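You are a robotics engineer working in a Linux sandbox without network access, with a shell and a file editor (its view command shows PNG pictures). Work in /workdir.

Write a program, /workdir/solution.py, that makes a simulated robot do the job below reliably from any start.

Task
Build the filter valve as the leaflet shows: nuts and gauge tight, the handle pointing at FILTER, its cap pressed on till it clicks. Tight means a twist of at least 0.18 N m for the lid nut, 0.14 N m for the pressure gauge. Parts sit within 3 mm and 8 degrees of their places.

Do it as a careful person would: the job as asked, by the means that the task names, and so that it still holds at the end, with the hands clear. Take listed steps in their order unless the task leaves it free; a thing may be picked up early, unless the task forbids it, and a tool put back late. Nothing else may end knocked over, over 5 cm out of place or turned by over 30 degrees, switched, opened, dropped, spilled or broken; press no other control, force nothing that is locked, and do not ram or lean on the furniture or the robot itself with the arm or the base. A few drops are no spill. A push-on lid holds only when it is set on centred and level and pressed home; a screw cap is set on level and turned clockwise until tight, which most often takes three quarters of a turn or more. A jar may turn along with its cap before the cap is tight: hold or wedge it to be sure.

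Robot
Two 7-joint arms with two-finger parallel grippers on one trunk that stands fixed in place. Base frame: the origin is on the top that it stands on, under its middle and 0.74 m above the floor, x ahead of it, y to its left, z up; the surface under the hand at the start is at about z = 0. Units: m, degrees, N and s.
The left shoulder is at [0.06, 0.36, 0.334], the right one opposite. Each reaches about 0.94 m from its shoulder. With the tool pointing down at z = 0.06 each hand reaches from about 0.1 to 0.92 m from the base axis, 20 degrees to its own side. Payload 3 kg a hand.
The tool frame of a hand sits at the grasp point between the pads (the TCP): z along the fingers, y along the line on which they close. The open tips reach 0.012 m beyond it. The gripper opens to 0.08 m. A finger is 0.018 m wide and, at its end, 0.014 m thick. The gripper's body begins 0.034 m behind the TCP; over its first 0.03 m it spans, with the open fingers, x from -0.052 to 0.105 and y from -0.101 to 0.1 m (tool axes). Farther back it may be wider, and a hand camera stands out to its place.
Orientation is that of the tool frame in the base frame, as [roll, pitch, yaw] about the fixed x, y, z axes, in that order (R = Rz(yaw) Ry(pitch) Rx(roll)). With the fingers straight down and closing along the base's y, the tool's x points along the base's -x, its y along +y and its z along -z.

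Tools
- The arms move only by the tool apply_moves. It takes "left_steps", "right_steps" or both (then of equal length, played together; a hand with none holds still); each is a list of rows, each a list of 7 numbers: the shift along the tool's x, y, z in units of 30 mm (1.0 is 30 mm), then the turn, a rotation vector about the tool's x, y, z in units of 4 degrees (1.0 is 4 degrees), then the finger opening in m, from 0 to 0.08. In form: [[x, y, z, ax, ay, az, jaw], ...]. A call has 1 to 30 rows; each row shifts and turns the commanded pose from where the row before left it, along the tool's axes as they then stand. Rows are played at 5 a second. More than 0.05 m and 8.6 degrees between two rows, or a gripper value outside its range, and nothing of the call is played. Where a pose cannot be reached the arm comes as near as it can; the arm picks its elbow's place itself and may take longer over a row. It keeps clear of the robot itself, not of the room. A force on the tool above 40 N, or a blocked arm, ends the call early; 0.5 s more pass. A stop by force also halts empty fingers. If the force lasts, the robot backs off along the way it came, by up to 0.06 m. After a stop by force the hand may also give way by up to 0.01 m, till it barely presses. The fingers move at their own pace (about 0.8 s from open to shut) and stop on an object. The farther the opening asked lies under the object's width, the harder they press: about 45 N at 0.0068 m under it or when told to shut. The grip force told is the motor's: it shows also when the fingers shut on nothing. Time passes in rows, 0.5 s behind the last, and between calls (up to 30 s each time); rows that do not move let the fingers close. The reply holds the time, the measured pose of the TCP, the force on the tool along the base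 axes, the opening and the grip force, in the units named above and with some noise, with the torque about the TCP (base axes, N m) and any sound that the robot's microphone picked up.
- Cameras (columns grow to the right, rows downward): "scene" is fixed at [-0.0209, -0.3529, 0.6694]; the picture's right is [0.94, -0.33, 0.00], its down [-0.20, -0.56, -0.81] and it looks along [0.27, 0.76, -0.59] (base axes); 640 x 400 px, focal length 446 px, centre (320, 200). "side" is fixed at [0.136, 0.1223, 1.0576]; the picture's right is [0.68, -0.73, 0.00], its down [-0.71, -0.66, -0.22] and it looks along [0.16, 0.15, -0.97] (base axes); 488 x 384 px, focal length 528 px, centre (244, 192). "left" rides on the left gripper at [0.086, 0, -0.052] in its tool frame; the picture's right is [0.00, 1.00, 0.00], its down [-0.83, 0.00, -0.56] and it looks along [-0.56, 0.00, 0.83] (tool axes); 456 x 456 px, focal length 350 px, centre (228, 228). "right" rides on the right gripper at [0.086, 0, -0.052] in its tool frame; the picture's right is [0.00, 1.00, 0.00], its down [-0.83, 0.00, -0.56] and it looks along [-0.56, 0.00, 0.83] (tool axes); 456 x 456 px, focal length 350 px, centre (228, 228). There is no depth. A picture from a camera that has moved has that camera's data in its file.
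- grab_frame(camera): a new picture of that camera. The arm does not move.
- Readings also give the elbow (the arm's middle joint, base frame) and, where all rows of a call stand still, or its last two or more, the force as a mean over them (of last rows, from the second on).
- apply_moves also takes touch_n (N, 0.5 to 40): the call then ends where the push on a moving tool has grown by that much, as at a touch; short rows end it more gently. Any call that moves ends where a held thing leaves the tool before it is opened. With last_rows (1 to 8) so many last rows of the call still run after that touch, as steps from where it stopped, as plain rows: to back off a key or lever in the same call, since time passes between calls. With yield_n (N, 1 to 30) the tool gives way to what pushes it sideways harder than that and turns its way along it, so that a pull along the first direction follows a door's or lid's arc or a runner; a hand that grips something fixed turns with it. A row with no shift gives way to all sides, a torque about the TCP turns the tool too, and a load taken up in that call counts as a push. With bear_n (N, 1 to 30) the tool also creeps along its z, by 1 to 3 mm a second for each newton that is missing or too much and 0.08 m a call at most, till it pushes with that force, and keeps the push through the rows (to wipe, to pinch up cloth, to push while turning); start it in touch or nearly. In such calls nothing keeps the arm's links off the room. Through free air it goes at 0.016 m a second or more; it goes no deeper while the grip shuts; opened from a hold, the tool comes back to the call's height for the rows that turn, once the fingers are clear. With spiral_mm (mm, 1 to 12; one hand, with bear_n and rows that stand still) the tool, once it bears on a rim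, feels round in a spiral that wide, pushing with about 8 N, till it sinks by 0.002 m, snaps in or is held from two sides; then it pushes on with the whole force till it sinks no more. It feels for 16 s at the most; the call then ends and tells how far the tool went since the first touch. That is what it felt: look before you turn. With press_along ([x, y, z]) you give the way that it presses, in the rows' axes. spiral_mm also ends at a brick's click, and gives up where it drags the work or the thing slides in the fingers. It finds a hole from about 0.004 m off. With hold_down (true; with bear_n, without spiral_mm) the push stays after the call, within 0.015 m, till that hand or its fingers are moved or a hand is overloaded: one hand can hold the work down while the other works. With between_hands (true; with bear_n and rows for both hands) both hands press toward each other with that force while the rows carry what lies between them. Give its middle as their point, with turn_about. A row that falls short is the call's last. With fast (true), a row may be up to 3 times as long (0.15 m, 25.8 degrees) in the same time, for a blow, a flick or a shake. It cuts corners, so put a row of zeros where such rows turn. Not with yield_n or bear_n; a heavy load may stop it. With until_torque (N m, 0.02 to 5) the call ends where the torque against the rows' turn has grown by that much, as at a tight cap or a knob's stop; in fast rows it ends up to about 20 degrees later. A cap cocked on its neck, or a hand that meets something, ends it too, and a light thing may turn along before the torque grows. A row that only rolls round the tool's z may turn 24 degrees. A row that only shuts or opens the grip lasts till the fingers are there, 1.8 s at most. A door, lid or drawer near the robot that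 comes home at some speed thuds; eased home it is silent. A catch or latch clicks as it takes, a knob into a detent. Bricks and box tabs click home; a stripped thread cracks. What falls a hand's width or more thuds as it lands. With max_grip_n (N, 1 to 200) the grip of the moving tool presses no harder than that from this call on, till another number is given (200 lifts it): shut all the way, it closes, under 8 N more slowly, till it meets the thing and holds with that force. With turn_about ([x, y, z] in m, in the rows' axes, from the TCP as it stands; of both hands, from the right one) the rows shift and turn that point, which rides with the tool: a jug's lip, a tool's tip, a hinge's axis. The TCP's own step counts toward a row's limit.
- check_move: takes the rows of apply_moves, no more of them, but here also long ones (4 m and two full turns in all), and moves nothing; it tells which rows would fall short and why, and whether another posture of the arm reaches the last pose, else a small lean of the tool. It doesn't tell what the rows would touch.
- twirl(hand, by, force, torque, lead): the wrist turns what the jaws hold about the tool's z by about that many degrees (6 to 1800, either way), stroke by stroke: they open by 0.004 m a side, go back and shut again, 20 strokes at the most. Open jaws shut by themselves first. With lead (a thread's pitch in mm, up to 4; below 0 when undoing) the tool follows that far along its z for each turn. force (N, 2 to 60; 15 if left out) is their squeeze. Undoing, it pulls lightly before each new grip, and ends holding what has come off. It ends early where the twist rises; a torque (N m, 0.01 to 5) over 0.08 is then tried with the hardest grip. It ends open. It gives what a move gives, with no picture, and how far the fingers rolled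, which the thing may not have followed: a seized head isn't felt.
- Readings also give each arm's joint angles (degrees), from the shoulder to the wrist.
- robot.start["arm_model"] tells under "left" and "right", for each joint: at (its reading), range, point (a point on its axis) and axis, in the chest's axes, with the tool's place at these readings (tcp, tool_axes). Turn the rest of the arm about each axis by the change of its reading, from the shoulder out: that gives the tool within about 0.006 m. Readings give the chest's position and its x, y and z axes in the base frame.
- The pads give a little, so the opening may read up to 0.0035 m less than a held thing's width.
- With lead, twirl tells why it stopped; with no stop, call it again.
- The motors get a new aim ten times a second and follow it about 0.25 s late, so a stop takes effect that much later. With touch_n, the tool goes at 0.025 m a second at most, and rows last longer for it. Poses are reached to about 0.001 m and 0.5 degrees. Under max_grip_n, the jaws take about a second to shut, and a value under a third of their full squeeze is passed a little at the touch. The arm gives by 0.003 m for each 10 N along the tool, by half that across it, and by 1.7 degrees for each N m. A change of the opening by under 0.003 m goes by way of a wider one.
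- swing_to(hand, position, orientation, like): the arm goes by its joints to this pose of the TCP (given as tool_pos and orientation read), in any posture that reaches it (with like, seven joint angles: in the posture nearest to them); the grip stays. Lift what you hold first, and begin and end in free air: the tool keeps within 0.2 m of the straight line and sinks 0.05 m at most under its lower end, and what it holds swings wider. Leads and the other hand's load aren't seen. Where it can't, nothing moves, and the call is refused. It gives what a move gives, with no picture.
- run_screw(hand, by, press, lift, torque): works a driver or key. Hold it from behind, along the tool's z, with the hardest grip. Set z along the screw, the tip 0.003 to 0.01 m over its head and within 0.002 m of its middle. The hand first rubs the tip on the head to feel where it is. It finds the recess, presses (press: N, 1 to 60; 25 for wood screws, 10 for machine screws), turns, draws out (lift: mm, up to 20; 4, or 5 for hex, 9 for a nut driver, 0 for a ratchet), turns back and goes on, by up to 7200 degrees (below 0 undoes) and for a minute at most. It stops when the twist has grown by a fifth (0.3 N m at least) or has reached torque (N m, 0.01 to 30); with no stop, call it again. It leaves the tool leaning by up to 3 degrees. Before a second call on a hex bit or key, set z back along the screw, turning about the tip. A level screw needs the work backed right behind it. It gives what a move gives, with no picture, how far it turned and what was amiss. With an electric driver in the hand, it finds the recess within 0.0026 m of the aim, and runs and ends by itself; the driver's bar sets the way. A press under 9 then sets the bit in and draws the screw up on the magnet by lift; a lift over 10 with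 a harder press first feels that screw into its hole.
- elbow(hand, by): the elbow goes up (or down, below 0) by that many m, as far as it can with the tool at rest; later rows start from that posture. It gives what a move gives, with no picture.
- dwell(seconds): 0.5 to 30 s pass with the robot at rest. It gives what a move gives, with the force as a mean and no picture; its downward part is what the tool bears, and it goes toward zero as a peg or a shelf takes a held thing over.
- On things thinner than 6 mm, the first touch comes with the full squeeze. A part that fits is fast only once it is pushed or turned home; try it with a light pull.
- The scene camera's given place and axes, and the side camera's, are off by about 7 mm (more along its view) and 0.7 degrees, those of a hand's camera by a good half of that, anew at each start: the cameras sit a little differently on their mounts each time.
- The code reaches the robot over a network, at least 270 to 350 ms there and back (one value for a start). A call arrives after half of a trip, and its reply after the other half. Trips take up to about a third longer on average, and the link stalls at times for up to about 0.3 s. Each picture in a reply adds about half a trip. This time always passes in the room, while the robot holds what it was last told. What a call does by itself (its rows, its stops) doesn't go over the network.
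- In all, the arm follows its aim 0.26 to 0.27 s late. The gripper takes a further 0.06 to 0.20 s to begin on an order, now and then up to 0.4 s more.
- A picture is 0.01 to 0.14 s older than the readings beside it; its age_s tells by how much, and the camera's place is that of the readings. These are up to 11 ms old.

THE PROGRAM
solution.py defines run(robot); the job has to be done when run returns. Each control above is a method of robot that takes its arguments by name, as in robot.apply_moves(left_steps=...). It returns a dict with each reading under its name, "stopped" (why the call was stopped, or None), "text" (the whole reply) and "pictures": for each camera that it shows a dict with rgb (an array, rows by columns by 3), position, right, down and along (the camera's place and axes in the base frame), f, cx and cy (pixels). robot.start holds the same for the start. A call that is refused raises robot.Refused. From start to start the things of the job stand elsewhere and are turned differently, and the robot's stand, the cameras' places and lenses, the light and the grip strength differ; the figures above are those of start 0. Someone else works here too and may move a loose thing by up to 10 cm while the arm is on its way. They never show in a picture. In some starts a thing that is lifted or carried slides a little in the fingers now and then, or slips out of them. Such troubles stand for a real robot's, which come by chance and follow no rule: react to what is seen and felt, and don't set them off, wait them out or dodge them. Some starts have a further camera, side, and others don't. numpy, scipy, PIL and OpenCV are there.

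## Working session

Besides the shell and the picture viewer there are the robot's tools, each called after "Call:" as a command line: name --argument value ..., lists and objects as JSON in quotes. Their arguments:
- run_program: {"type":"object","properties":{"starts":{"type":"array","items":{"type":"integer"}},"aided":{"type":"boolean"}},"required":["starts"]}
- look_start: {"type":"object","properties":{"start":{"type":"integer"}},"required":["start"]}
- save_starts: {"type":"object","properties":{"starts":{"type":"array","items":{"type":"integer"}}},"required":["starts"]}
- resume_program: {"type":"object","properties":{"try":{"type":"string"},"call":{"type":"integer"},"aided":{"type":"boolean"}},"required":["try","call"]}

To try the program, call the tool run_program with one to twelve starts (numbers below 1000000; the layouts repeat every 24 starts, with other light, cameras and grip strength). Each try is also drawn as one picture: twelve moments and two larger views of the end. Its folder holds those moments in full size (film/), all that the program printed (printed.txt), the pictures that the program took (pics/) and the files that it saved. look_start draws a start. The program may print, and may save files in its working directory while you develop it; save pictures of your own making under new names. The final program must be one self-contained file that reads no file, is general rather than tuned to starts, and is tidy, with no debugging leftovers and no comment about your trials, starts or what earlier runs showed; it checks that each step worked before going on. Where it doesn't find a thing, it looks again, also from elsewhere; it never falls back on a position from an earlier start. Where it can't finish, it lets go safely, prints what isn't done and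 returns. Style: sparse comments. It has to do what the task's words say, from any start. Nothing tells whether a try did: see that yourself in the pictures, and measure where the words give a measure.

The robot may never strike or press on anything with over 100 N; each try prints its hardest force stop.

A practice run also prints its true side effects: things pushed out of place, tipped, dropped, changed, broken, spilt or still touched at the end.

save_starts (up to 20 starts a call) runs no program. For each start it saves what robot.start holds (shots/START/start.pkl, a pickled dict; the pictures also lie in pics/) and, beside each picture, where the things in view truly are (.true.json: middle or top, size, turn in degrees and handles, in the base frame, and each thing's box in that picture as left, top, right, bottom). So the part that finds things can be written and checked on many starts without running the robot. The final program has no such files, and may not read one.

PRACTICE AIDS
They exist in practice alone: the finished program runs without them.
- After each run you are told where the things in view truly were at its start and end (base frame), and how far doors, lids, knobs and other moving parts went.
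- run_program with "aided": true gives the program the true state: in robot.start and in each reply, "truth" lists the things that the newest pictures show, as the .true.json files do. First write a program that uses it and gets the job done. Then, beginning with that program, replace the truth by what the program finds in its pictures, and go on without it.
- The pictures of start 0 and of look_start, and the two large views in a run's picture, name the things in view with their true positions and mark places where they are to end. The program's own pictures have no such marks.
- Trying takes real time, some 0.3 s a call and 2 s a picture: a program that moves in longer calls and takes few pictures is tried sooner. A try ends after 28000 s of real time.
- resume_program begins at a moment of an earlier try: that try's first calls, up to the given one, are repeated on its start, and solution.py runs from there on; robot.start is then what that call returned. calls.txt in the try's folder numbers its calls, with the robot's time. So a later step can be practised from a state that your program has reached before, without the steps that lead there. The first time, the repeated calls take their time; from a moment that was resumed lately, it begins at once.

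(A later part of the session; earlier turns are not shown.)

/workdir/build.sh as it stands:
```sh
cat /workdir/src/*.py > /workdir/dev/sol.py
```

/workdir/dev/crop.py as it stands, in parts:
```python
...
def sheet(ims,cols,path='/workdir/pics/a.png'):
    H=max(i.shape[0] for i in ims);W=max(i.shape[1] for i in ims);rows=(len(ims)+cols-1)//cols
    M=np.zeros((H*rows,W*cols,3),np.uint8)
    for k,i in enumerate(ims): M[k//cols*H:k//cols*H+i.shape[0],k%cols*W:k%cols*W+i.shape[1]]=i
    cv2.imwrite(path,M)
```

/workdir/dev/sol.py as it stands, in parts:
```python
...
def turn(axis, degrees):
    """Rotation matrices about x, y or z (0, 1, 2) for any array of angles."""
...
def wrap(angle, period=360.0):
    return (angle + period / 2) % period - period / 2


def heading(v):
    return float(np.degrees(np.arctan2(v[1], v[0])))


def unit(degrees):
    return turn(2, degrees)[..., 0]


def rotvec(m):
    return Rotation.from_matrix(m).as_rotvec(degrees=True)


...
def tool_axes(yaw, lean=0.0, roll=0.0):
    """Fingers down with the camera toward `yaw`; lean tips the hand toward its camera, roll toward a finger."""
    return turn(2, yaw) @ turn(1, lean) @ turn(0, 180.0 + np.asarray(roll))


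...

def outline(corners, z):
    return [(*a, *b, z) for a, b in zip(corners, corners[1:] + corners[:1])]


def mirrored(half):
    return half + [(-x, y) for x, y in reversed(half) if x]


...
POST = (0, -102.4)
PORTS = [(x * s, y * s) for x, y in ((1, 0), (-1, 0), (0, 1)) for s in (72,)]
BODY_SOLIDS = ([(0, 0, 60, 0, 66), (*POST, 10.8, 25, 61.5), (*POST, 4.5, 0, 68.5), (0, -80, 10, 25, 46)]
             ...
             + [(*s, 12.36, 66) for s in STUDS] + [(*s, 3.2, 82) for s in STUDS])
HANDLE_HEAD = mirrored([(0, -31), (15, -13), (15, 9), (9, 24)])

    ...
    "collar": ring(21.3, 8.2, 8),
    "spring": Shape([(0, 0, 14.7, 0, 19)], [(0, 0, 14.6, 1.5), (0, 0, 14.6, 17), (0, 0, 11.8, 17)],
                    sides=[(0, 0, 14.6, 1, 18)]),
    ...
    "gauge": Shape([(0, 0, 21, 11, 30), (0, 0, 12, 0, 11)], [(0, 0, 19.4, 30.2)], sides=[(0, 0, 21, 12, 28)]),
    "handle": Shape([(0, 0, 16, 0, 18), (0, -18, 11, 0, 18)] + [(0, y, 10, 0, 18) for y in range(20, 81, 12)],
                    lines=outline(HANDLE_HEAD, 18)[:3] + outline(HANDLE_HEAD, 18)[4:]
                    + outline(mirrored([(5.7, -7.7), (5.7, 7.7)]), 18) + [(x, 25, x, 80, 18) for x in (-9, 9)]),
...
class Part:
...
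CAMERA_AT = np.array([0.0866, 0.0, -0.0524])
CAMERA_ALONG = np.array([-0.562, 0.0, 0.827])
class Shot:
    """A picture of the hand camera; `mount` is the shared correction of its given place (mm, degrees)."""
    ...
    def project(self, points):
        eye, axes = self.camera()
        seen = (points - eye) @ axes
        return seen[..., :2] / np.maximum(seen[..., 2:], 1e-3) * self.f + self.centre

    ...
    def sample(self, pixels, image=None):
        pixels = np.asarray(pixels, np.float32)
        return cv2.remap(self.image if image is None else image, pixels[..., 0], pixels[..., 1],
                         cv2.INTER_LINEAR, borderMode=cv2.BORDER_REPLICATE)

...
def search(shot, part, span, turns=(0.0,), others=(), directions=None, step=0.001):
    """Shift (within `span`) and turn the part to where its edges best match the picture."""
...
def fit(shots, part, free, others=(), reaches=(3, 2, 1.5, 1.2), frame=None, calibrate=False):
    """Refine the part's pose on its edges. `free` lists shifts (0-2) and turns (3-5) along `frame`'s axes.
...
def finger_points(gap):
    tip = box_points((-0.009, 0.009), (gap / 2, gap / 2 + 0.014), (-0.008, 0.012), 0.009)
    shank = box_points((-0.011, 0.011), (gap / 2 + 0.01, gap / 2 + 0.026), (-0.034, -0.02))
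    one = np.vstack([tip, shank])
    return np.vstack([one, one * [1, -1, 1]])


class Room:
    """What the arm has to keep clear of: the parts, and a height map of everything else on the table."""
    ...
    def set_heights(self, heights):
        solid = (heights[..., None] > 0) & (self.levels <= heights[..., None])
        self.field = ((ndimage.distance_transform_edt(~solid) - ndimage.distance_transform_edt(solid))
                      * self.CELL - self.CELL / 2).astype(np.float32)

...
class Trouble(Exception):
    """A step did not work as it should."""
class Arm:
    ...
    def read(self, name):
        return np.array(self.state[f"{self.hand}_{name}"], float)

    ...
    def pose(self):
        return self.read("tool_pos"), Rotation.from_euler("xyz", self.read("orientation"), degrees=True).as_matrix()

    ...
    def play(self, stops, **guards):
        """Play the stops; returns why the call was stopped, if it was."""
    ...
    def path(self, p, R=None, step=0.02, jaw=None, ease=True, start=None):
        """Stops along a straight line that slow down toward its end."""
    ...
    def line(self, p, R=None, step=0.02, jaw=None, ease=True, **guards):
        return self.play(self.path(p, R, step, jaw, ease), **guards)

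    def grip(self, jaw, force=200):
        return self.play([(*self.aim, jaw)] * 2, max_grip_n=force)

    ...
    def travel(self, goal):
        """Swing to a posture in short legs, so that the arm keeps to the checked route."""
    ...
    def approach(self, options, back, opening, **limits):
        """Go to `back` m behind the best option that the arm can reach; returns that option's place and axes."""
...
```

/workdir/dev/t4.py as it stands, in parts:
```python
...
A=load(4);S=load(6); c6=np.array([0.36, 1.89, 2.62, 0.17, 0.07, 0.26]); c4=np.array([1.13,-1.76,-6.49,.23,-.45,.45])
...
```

View /workdir/pics/a.png

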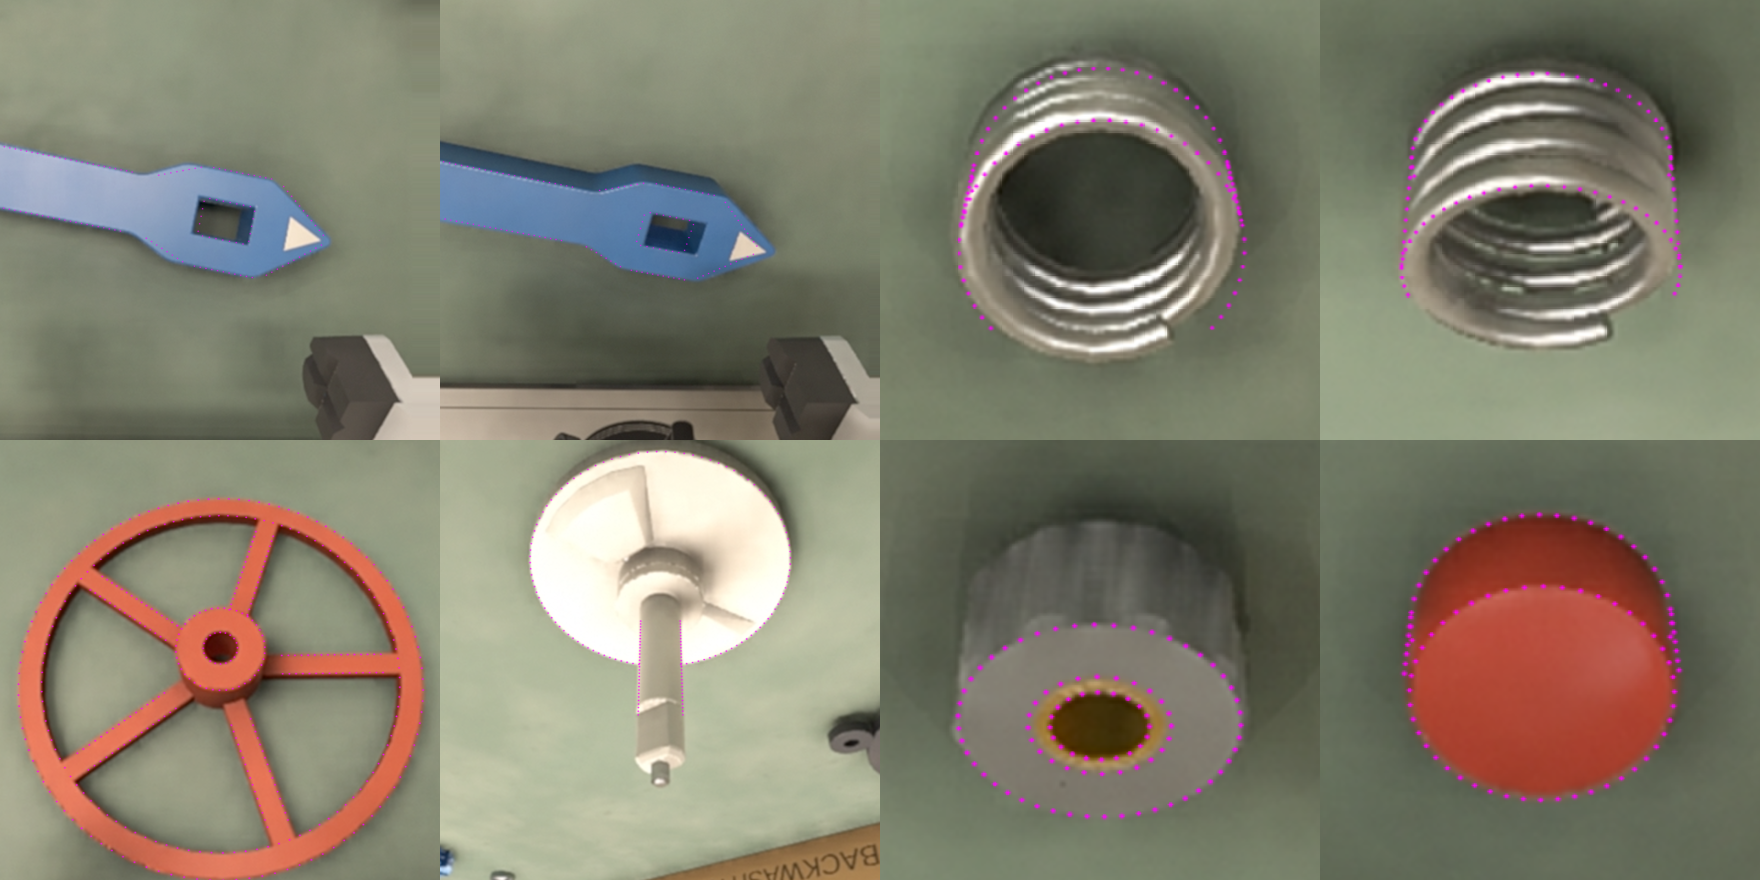

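```bash
cd /workdir/dev; cat > t5.py <<'E'
from t4 import *
def ortho(sh,part,z,x0,x1,y0,y1,sc=8,grid=10):
    X,Y=np.meshgrid(np.arange(x0,x1,1/sc),np.arange(y0,y1,1/sc))
    P=part.p+np.stack([X,Y,np.full_like(X,z)],-1)@part.R.T/1000
    im=np.ascontiguousarray(sh.sample(sh.project(P),sh.rgb)[:,:,::-1])
    if grid:
      for x in range(int(np.ceil(x0/grid))*grid,x1,grid):
        for y in range(int(np.ceil(y0/grid))*grid,y1,grid): cv2.circle(im,(int((x-x0)*sc),int((y-y0)*sc)),3 if x==0 or y==0 else 1,(0,0,255),-1)
    return im
if __name__=='__main__':
    p=Part('handle',(.5245,.4995),168.3)
    sheet([np.rot90(ortho(Shot(S[k],c6,.08),p,18,-22,22,-40,95,10)).copy() for k in(21,22)],1)
E
python3 t5.py
```

```text
(no output)
```

View /workdir/pics/a.png

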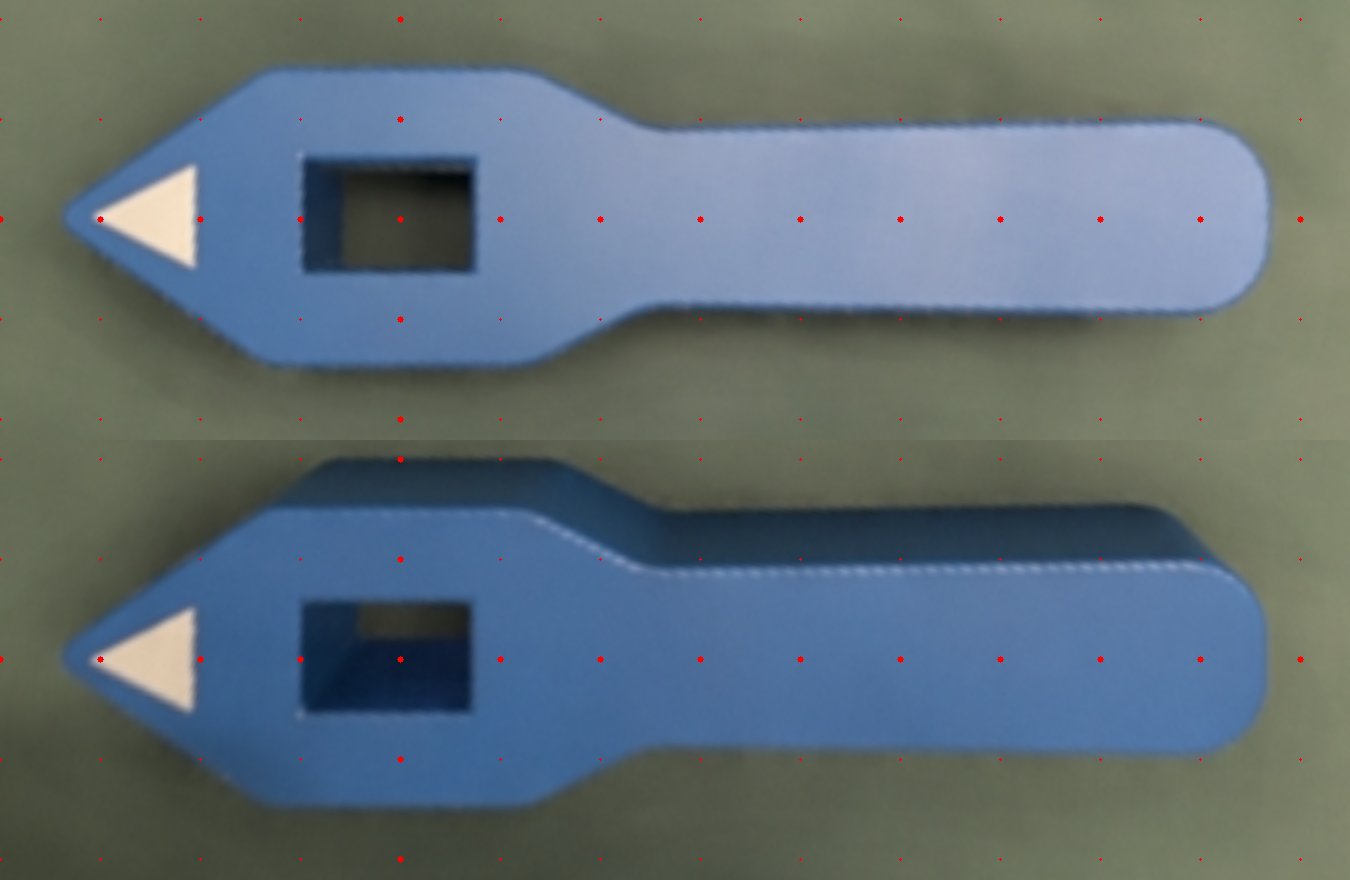

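```bash
cd /workdir; python3 - <<'E'
import re
s=open('src/20_parts.py').read()
a=s.index('HANDLE_HEAD =');b=s.index('\n',a)
s=s[:a]+'HANDLE_OUTLINE = mirrored([(0, -33.8), (15, -12), (15, 14), (9, 25.5), (9.8, 81), (4, 88)])'+s[b:]
a=s.index('                    lines=outline(HANDLE_HEAD');b=s.index('    "cap"')
s=s[:a]+'''                    lines=outline(HANDLE_OUTLINE, 17.8) + outline(mirrored([(5.6, -8.5), (5.6, 8.5)]), 18)
                    + outline(mirrored([(0, -29.7), (5.3, -19.3)]), 18)),
'''+s[b:]
s=s.replace('''[(0, 0, 16, 0, 18), (0, -18, 11, 0, 18)] + [(0, y, 10, 0, 18) for y in range(20, 81, 12)]''','''[(0, 0, 15, 0, 18), (0, -17, 9, 0, 18)] + [(0, y, 9, 0, 18) for y in range(20, 81, 12)]''')
a=s.index('    "spring"');b=s.index('    "lid"')
s=s[:a]+'    "spring": Coil([(0, 0, 14.7, 0, 19)], [(0, 0, 14.7, 1.6)], sides=[(0, 0, 14.7, 2, 16)]),\n'+s[b:]
s=s.replace('''def outline(''','''class Coil(Shape):
    def edges(self, eye):
        """Adds both outlines of the wire's top turn."""
        points, tangents = super().edges(eye)
        angles = np.linspace(-360, 0, 50)
        wire = 0.0132 * unit(angles) + (0.0176 + 0.004 * angles / 360)[:, None] * [0, 0, 1]
        along = unit(angles + 90) + [0, 0, 0.048]
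        out = np.cross(along, eye - wire)
        out *= 0.0015 / np.linalg.norm(out, axis=1, keepdims=True)
        return np.vstack([points, wire + out, wire - out]), np.vstack([tangents, along, along])


def outline(''',1)
s=s.replace('Coil([(0, 0, 14.7, 0, 19)]','Coil([(0, 0, 14.7, 0, 12.5)]')
s=s.replace("PORTS = [(x * s, y * s) for x, y in ((1, 0), (-1, 0), (0, 1)) for s in (72,)]","PORTS = [(72, 0), (-72, 0), (0, 72)]")
open('src/20_parts.py','w').write(s)
E
cat > src/60_job.py <<'E'
# ---------------------------------------------------------------- the job

# Width between the pads, height of the grasp point over the part's foot, opening for the approach (mm).
GRASPS = {"gasket": (22, 18.6, 36), "rotor": (11, 88, 32), "seat": (34.6, 13.4, 48), "spring": (29.4, 16, 44),
          "lid": (49, 55, 66), "nut": (24.6, 15, 37), "gauge": (42, 26, 56), "collar": (42.6, 13.4, 56),
          "handle": (30, 15, 44), "cap": (24.6, 13.4, 38)}
TURNED = ("body", "gasket", "lid", "handle", "spring")
HOVER = 0.06


class Job:
    def __init__(self, robot):
        state = dict(robot.start)
        self.room = Room()
        self.arm, self.spare = (Arm(robot, hand, state, self.room) for hand in ("left", "right"))
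        self.arm.other, self.spare.other = self.spare, self.arm
        self.body, self.held, self.hold = None, None, None

    def park_spare_arm(self):
        p, R = self.spare.aim
        self.spare.line([p[0] - 0.1, p[1], 0.42], step=0.04, ease=False)
        if not self.spare.travel(np.array([-50.0, -35, 0, 125, 0, 90, -45])):
            raise Trouble("the right arm cannot be parked")

    def view(self, target, distance, yaws, leans, gap=0.08):
        """Take a picture of a place from the handiest of the given directions."""
        options = []
        for yaw in yaws:
            for rank, lean in enumerate(leans):
                R = tool_axes(yaw, lean)
                options.append((target - R @ (CAMERA_AT + distance * CAMERA_ALONG), R, 0.4 * rank))
        self.arm.approach(options, 0.0, gap, floor=0.03)
        self.arm.line(*self.arm.aim)
        return self.arm.shot()

    def calibrate(self):
        shots = []
        for offset, lean, distance in ((0, -34, 0.24), (0, 0, 0.2), (90, 0, 0.2), (180, 0, 0.2), (270, 0, 0.2)):
            yaws = 180 + offset + np.arange(-30, 31, 15)
            try:
                shots.append(self.view(self.body.at(z=60), distance, yaws, (lean, lean - 10)))
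            except Trouble:
                continue
            if len(shots) == 1:
                search(shots[0], self.body, 0.02, np.arange(-6, 7, 2), step=0.002)
        quality = fit(shots, self.body, [0, 1, 5], reaches=(12, 10, 8, 6, 4, 3, 2, 1.5, 1.2, 1.2), calibrate=True)
        note("calibrated", self.arm.mount, self.body.p, self.body.yaw, quality)

    def locate(self, shot, part, span=0.012, others=()):
        turns = {"spring": np.arange(0, 360, 30)}.get(part.kind, np.arange(-6, 7, 3) if part.kind in TURNED else (0,))
        search(shot, part, span, turns, others)
        return fit([shot], part, [0, 1, 5] if part.kind in TURNED else [0, 1], others)

    def grasp_options(self, part, tilts):
        yaws = {"rotor": part.yaw + np.array([90, 270]), "handle": part.yaw + np.array([90, 270])}.get(
            part.kind, np.arange(0, 360, 10))
        options = []
        for lean, roll in tilts:
            for yaw in yaws:
                R = tool_axes(yaw, lean, roll)
                drop = -(finger_points(GRASPS[part.kind][2] / 1000) @ R.T)[:, 2].min()
                height = max(GRASPS[part.kind][1], 1000 * drop + 1.2)
                options.append((part.at(z=height), R, np.hypot(lean, roll) / 20))
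        return options

    def pick(self, part):
        arm = self.arm
        width, height, opening = np.array(GRASPS[part.kind]) / 1000
        p, R = arm.approach(self.grasp_options(part, [(0, 0)]), HOVER, opening, skip=[part])
        arm.grip(0.08)
        before = part.p.copy(), part.yaw
        quality = self.locate(arm.shot(), part)
        note("located", part.kind, part.p, part.yaw, quality)
        p = p + part.p - before[0]
        if part.kind == "handle":
            R = turn(2, part.yaw - before[1]) @ R
        stops = arm.path(p - 0.035 * R[:, 2], R, jaw=opening)
        arm.play(stops)
        if arm.line(p, step=0.005, touch_n=5):
            raise Trouble("the fingers met something")
        tool = arm.pose
        arm.grip(0.0, 25)
        arm.grip(0.0, 25)
        note("gripped", arm.gap, arm.read("gripper_force"), arm.read("ft_force"))
        offset = tool[1].T @ (part.p - tool[0])
        offset[1] = 0
        self.held, self.hold = part, (offset, tool[1].T @ part.R)
        self.room.parts.remove(part)
        self.check_hold(arm.shot())
        arm.line(p - HOVER * R[:, 2])
        arm.load = offset + np.vstack([part.shape.radius * unit(np.arange(0, 360, 30)), [0, 0, 0]]) @ self.hold[1].T

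    def check_hold(self, shot):
        part, (p, R) = self.held, shot.tool
        part.p, part.R = p + R @ self.hold[0], R @ self.hold[1]
        first = part.p, part.R
        quality = fit([shot], part, [0, 1, 2, 4, 5] if part.kind in TURNED else [0, 1, 2, 4], frame=R)
        note("hold", part.kind, self.hold[0] * 1000, "moved", R.T @ (part.p - first[0]) * 1000, rotvec(R.T @ part.R @ first[1].T @ R), quality)
        part.p, part.R = first

    def tool_for(self, foot, R):
        return foot - R @ self.hold[0]

    def bring(self, spot, entry, yaws=None, twist=0.0, final=None):
        """Hover with the held part over a spot of the body; returns the tool's axes."""
        arm, body = self.arm, self.body
        yaws = np.arange(0, 360, 10) if yaws is None else yaws
        options = [(self.tool_for(body.at(*spot, final), R), R, 0.0) for R in tool_axes(np.array(yaws))]
        before = body.yaw
        p, R = arm.approach(options, (entry - final + 22) / 1000, arm.gap + 0.01, twist=twist)
        arm.line(*arm.aim)
        shot = arm.shot()
        self.check_hold(shot)
        old = body.p
        quality = fit([shot], body, [0, 1, 5], [self.held])
        note("body", (body.p - old) * 1000, body.yaw, quality)
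        return turn(2, body.yaw - before) @ R

    def lower(self, spot, R, entry, final, beyond=3):
        """Lower the held part over `spot`; returns its foot's height (mm) where it stopped."""
        arm = self.arm

        def at(z):
            return self.tool_for(self.body.at(*spot, z), R)

        arm.line(at(entry + 4), R, step=0.004)
        note("off", (arm.pose[0] - arm.aim[0]) * 1000)
        stopped = arm.line(at(max(entry - 4, final)), step=0.001, ease=False, touch_n=4)
        note("entered", self.foot_height(), arm.read("ft_force"), stopped)
        if not stopped and entry - 4 > final + 3:
            stopped = arm.line(at(final + 3), step=0.002, ease=False, touch_n=6)
            note("lowered", self.foot_height(), arm.read("ft_force"), stopped)
        if not stopped and beyond:
            stopped = arm.line(at(final - beyond), step=0.001, ease=False, touch_n=4)
            note("seated", self.foot_height(), arm.read("ft_force"), stopped)
        return self.foot_height()

    def foot_height(self):
        p, R = self.arm.pose
        return 1000 * (p + R @ self.hold[0])[2]

    def release(self, rise=HOVER):
        arm = self.arm
        arm.grip(min(arm.gap + 0.012, 0.08))
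        self.held, arm.load = None, np.zeros((0, 3))
        arm.line(arm.aim[0] - rise * arm.aim[1][:, 2], step=0.012)
        arm.grip(0.08)
        shot = arm.shot()
        old = self.body.p
        quality = fit([shot], self.body, [0, 1, 5])
        note("body", (self.body.p - old) * 1000, self.body.yaw, quality)
        return shot

    def take(self, kind):
        part = min((p for p in self.room.parts if p.kind == kind), key=lambda p: np.linalg.norm(p.p - self.body.p))
        self.pick(part)
        return part

    def yaws_for(self, period):
        """Tool yaws that give the held part the body's yaw."""
        offset = heading((tool_axes(0) @ self.hold[1])[:, 0])
        return self.body.yaw - offset + np.arange(0, 360, period)

    def add_solid(self, *solid):
        shape = self.body.shape
        shape.solids = np.vstack([shape.solids, np.array(solid) / 1000])


def note(*things):
    pass
E
cat > dev/devjob.py <<'E'
import sys, time, pickle, numpy as np
import sol
from sol import *
LOG=open('log.txt','w',buffering=1); T0=time.time(); SHOTS=[]; CTX={}
def fmt(v):
    if isinstance(v,np.ndarray): return '['+' '.join(fmt(float(x)) for x in v.ravel())+']'
    if isinstance(v,(float,np.floating)): return '%.4f'%v if abs(v)<1 and CTX.get('fine') else '%.3g'%v if abs(v)<1 else '%.1f'%v
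    if isinstance(v,str): return v[:110]
    return str(v)
def note(*a):
    r=CTX.get('robot'); print('#%d/%d'%(r.n,len(SHOTS)-1) if r else '',*map(fmt,a),file=LOG)
sol.note=note
class Spy:
    def __init__(s,robot): s.r=robot; s.n=0; s.truth=robot.start.get('truth'); s.start=robot.start; s.Refused=robot.Refused; CTX['robot']=s; s.calls=open('spy.txt','w',buffering=1); s.gap=.08
    def __getattr__(s,name):
        def f(**k):
            t=time.time()
            try: r=getattr(s.r,name)(**k)
            except s.r.Refused as e: print('REFUSED',name,e,k if name=='swing_to' else '',file=s.calls); note('refused',name,str(e)); raise
            s.n+=1
            if r.get('truth'): s.truth=r['truth']
            s.gap=r.get('left_finger_gap',s.gap)
            if name=='grab_frame':
                p=dict(r['pictures'][k['camera']]); p.update(tag=str(s.n),truth=r.get('truth'),gap=s.gap,mount=CTX['job'].arm.mount.copy() if 'job' in CTX else None); SHOTS.append(p)
            extra={a:b for a,b in r.items() if not a.startswith(('right_','chest','left joints')) and a not in('text','truth','pictures','left_elbow','taken')}
            print(s.n,name,'%.1fs'%(time.time()-t),{a:(len(b) if a.endswith('steps') else b) for a,b in k.items() if a not in('position','orientation','like')},extra,file=s.calls)
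            for a,b in extra.items():
                if not a.startswith(('left_','clock','stopped','every row')): note('   >>',a,b)
            return r
        return f
def save(): pickle.dump(SHOTS,open('shots.pkl','wb')); note('real time',time.time()-T0)
KIND={'filter valve body':'body','spider gasket':'gasket','valve rotor':'rotor','spring seat':'seat','valve spring':'spring','valve lid':'lid','thrust collar':'collar','valve handle':'handle','lid nut':'nut','stem cap':'cap','pressure gauge':'gauge'}
OFF={'body':9.5,'lid':-3.5,'handle':-27.75}
def true_parts(truth):
    out=[]
    for t in truth:
        if t['name'] in KIND:
            k=KIND[t['name']]; p=Part(k,t['centre'],t['yaw']); p.p=p.at(0,OFF.get(k,0)); p.t=t; out.append(p)
    return out
def show_truth(*kinds):
    job=CTX['job']; T=true_parts(CTX['robot'].truth); b=[p for p in T if p.kind=='body']
    b=b[0] if b else job.body
    note('TRUE body',b.p[:2]*1000,b.yaw,'|',*[f"{p.kind} {fmt((b.R.T@(p.p-b.p)*1000)[:2].round())} z{p.t['foot_top_z'][0]*1000:.0f}-{p.t['foot_top_z'][1]*1000:.0f} y{wrap(p.yaw-b.yaw):.0f} t{p.t['tilt']};" for p in T if p.kind in kinds and np.linalg.norm(p.p-b.p)<.12])
E
cat > solution.py <<'E'
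import sys; sys.path.insert(0,'/workdir/dev')
from devjob import *
def run(robot):
    r=Spy(robot); J=Job(r); CTX['job']=J; A=J.arm
    try:
        J.room.parts=true_parts(r.truth); J.body=B=[p for p in J.room.parts if p.kind=='body'][0]
        X=J.room.grid[...,0]; J.room.set_heights(np.clip((X-.568)*1.38,0,.27))
        J.park_spare_arm(); J.calibrate()
        def take(kind):
            A.shot()
            for p in J.room.parts:
                if p.kind==kind:
                    t=min((t for t in true_parts(r.truth) if t.kind==kind and t.t['foot_top_z'][0]<.01),key=lambda t:np.linalg.norm(t.p-p.p),default=p); p.p,p.R=t.p,t.R
            return J.take(kind)
        take('gasket'); R=J.bring((0,0),82,J.yaws_for(72),final=48); J.lower((0,0),R,66,38,6); J.release(); show_truth('gasket')
        take('rotor'); R=J.bring((0,0),82,J.yaws_for(180),final=43); J.lower((0,0),R,66,43,6); J.release(); show_truth('gasket','rotor')
        J.add_solid(0,0,7.5,40,143)
        for k in('seat','spring','seat'):
            take(k); R=J.bring((0,0),143,final=112); J.lower((0,0),R,140,102,0); J.release(); show_truth('rotor','seat','spring')
        take('lid'); R=J.bring((0,0),143,J.yaws_for(360),final=62); J.lower((0,0),R,110,62,4); J.release(); show_truth('rotor','seat','spring','lid')
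    except Trouble as e: note('TROUBLE',str(e))
    finally: save()
E
sh build.sh; cd dev; python3 -c "
from t4 import *
for k in(13,14):
    sh=Shot(A[k],c4,.08);p=Part('spring',(.331,.008));s=search(sh,p,.01,np.arange(0,360,30));q=fit([sh],p,[0,1,5]);print(p.p.round(4),p.yaw,s,q)
for k in(21,22):
    sh=Shot(S[k],c6,.08);p=Part('handle',(.525,.504),168);s=search(sh,p,.01);q=fit([sh],p,[0,1,5]);print(p.p.round(4),p.yaw,s,q)
"
```

```text
[0.3324 0.0074 0.    ] 61.655689440287475 0.29476643 0.5978943109512329
[0.3337 0.0064 0.    ] -57.07935207668146 0.28188396 0.5683428049087524
[0.5246 0.5008 0.    ] 168.66599432574495 0.38124594 0.7543859481811523
[0.5247 0.5009 0.    ] 168.3353558299101 0.36836454 0.9495851397514343
```

Call:
run_program --starts '[14]' --aided true

```text
start 14: the program ran to its end; ended at 35 s after 19 calls; force stops 0; side effects: none; picture: runs/009_start14/film.png
truly, at the start (base frame, m): filter valve body middle [0.371, 0.62, 0.041], turned -90.0 degrees; spider gasket middle [0.282, 0.43, 0.009], turned -174.0 degrees; valve rotor middle [0.255, 0.183, 0.05], turned 174.0 degrees; spring seat middle [0.522, 0.638, 0.004], turned 91.0 degrees; spring seat middle [0.26, 0.785, 0.004], turned 72.0 degrees; valve spring middle [0.335, 0.288, 0.01], turned -97.0 degrees; valve lid middle [0.459, 0.255, 0.028], turned -90.0 degrees; thrust collar middle [0.21, 0.532, 0.004], turned 80.0 degrees; valve handle middle [0.519, 0.475, 0.009], turned 168.0 degrees; lid nut middle [0.372, 0.44, 0.008], turned -92.0 degrees; lid nut middle [0.498, 0.367, 0.008], turned -63.0 degrees; lid nut middle [0.373, 0.491, 0.008], turned -103.0 degrees; lid nut middle [0.423, 0.435, 0.008], turned -94.0 degrees; stem cap middle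 [0.172, 0.708, 0.006], turned -95.0 degrees; pressure gauge middle [0.382, 0.821, 0.015], turned 6.0 degrees; carton of backwash hose middle [0.655, 0.0, 0.04], turned -92.0 degrees
truly, at the end (base frame, m): filter valve body middle [0.371, 0.62, 0.041], turned -90.0 degrees; spider gasket middle [0.282, 0.43, 0.009], turned -174.0 degrees; valve rotor middle [0.255, 0.183, 0.05], turned 174.0 degrees; spring seat middle [0.522, 0.638, 0.004], turned 91.0 degrees; spring seat middle [0.26, 0.785, 0.004], turned 72.0 degrees; valve spring middle [0.335, 0.288, 0.01], turned -97.0 degrees; valve lid middle [0.459, 0.255, 0.028], turned -90.0 degrees; thrust collar middle [0.21, 0.532, 0.004], turned 80.0 degrees; valve handle middle [0.519, 0.475, 0.009], turned 168.0 degrees; lid nut middle [0.372, 0.44, 0.008], turned -92.0 degrees; lid nut middle [0.498, 0.367, 0.008], turned -63.0 degrees; lid nut middle [0.373, 0.491, 0.008], turned -103.0 degrees; lid nut middle [0.423, 0.435, 0.008], turned -94.0 degrees; stem cap middle [0.172, 0.708, 0.006], turned -95.0 degrees; pressure gauge middle [0.382, 0.821, 0.015], turned 6.0 degrees; filter valve leaflet middle [0.664, 0.45, 0.133], turned -90.0 degrees
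```

```bash
cd /workdir; d=$(ls -d runs/* | tail -1); cat $d/log.txt | cut -c1-200 | tr -s ' '
```

```text
#1/-1 >> right joints allow a turn about the tool's z of [60.0, -300.0]
#18/4 calibrated [0.209 1.8 2.6 0.156 0.105 0.15] [0.38 0.62 0] -89.9 0.772
#19/5 TROUBLE no way for the arm to get there
#19/5 real time 57.4
```

```bash
cd /workdir && ls -la . src dev && cat build.sh && cat solution.py && wc -l src/*.py
```

```text
.:
total 60
drwxr-xr-x  8 agent agent 4096 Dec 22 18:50 .
drwxr-xr-x 22 root  root  4096 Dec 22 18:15 ..
-rw-r--r--  1 agent agent   44 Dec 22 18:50 build.sh
drwxr-xr-x  3 agent agent 4096 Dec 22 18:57 dev
-rw-r--r--  1 agent agent  876 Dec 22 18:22 lay.py
-rw-r--r--  1 agent agent 1518 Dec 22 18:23 lay2.py
-rw-r--r--  1 agent agent  654 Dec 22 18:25 mont.py
drwxr-xr-x  2 agent agent 4096 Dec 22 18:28 pics
drwxr-xr-x  9 agent agent 4096 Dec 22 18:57 runs
-rw-r--r--  1 agent agent  780 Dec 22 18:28 shm.py
drwxr-xr-x 26 agent agent 4096 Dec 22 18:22 shots
-rw-r--r--  1 agent agent 1367 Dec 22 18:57 solution.py
drwxr-xr-x  2 agent agent 4096 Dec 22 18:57 src
drwxr-xr-x  3 agent agent 4096 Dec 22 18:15 start0

dev:
total 100
drwxr-xr-x 3 agent agent  4096 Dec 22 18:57 .
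drwxr-xr-x 8 agent agent  4096 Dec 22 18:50 ..
drwxr-xr-x 2 agent agent  4096 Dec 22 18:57 __pycache__
-rw-r--r-- 1 agent agent  2175 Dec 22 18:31 ba.py
-rw-r--r-- 1 agent agent   795 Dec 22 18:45 crop.py
-rw-r--r-- 1 agent agent  2863 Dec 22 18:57 devjob.py
-rw-r--r-- 1 agent agent  2772 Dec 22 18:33 ex.py
-rw-r--r-- 1 agent agent  2976 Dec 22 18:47 meas.py
-rw-r--r-- 1 agent agent 41290 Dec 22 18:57 sol.py
-rw-r--r-- 1 agent agent   792 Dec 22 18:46 t1.py
-rw-r--r-- 1 agent agent   797 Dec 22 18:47 t2.py
-rw-r--r-- 1 agent agent  1825 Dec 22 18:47 t3.py
-rw-r--r-- 1 agent agent  1449 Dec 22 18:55 t4.py
-rw-r--r-- 1 agent agent   655 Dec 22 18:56 t5.py
-rw-r--r-- 1 agent agent   735 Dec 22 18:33 truth.py

src:
total 64
drwxr-xr-x 2 agent agent  4096 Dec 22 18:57 .
drwxr-xr-x 8 agent agent  4096 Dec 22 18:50 ..
-rw-r--r-- 1 agent agent   232 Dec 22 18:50 00_head.py
-rw-r--r-- 1 agent agent  6274 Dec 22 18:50 10_kin.py
-rw-r--r-- 1 agent agent  5648 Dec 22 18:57 20_parts.py
-rw-r--r-- 1 agent agent  8463 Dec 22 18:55 30_vision.py
-rw-r--r-- 1 agent agent 12868 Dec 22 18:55 40_arm.py
-rw-r--r-- 1 agent agent  7805 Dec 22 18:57 60_job.py
cat /workdir/src/*.py > /workdir/dev/sol.py
import sys; sys.path.insert(0,'/workdir/dev')
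from devjob import *
def run(robot):
    r=Spy(robot); J=Job(r); CTX['job']=J; A=J.arm
    try:
        J.room.parts=true_parts(r.truth); J.body=B=[p for p in J.room.parts if p.kind=='body'][0]
        X=J.room.grid[...,0]; J.room.set_heights(np.clip((X-.568)*1.38,0,.27))
        J.park_spare_arm(); J.calibrate()
        def take(kind):
            A.shot()
            for p in J.room.parts:
                if p.kind==kind:
                    t=min((t for t in true_parts(r.truth) if t.kind==kind and t.t['foot_top_z'][0]<.01),key=lambda t:np.linalg.norm(t.p-p.p),default=p); p.p,p.R=t.p,t.R
            return J.take(kind)
        take('gasket'); R=J.bring((0,0),82,J.yaws_for(72),final=48); J.lower((0,0),R,66,38,6); J.release(); show_truth('gasket')
        take('rotor'); R=J.bring((0,0),82,J.yaws_for(180),final=43); J.lower((0,0),R,66,43,6); J.release(); show_truth('gasket','rotor')
        J.add_solid(0,0,7.5,40,143)
        for k in('seat','spring','seat'):
            take(k); R=J.bring((0,0),143,final=112); J.lower((0,0),R,140,102,0); J.release(); show_truth('rotor','seat','spring')
        take('lid'); R=J.bring((0,0),143,J.yaws_for(360),final=62); J.lower((0,0),R,110,62,4); J.release(); show_truth('rotor','seat','spring','lid')
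    except Trouble as e: note('TROUBLE',str(e))
    finally: save()
    9 src/00_head.py
  134 src/10_kin.py
  117 src/20_parts.py
  163 src/30_vision.py
  256 src/40_arm.py
  170 src/60_job.py
  849 total
```

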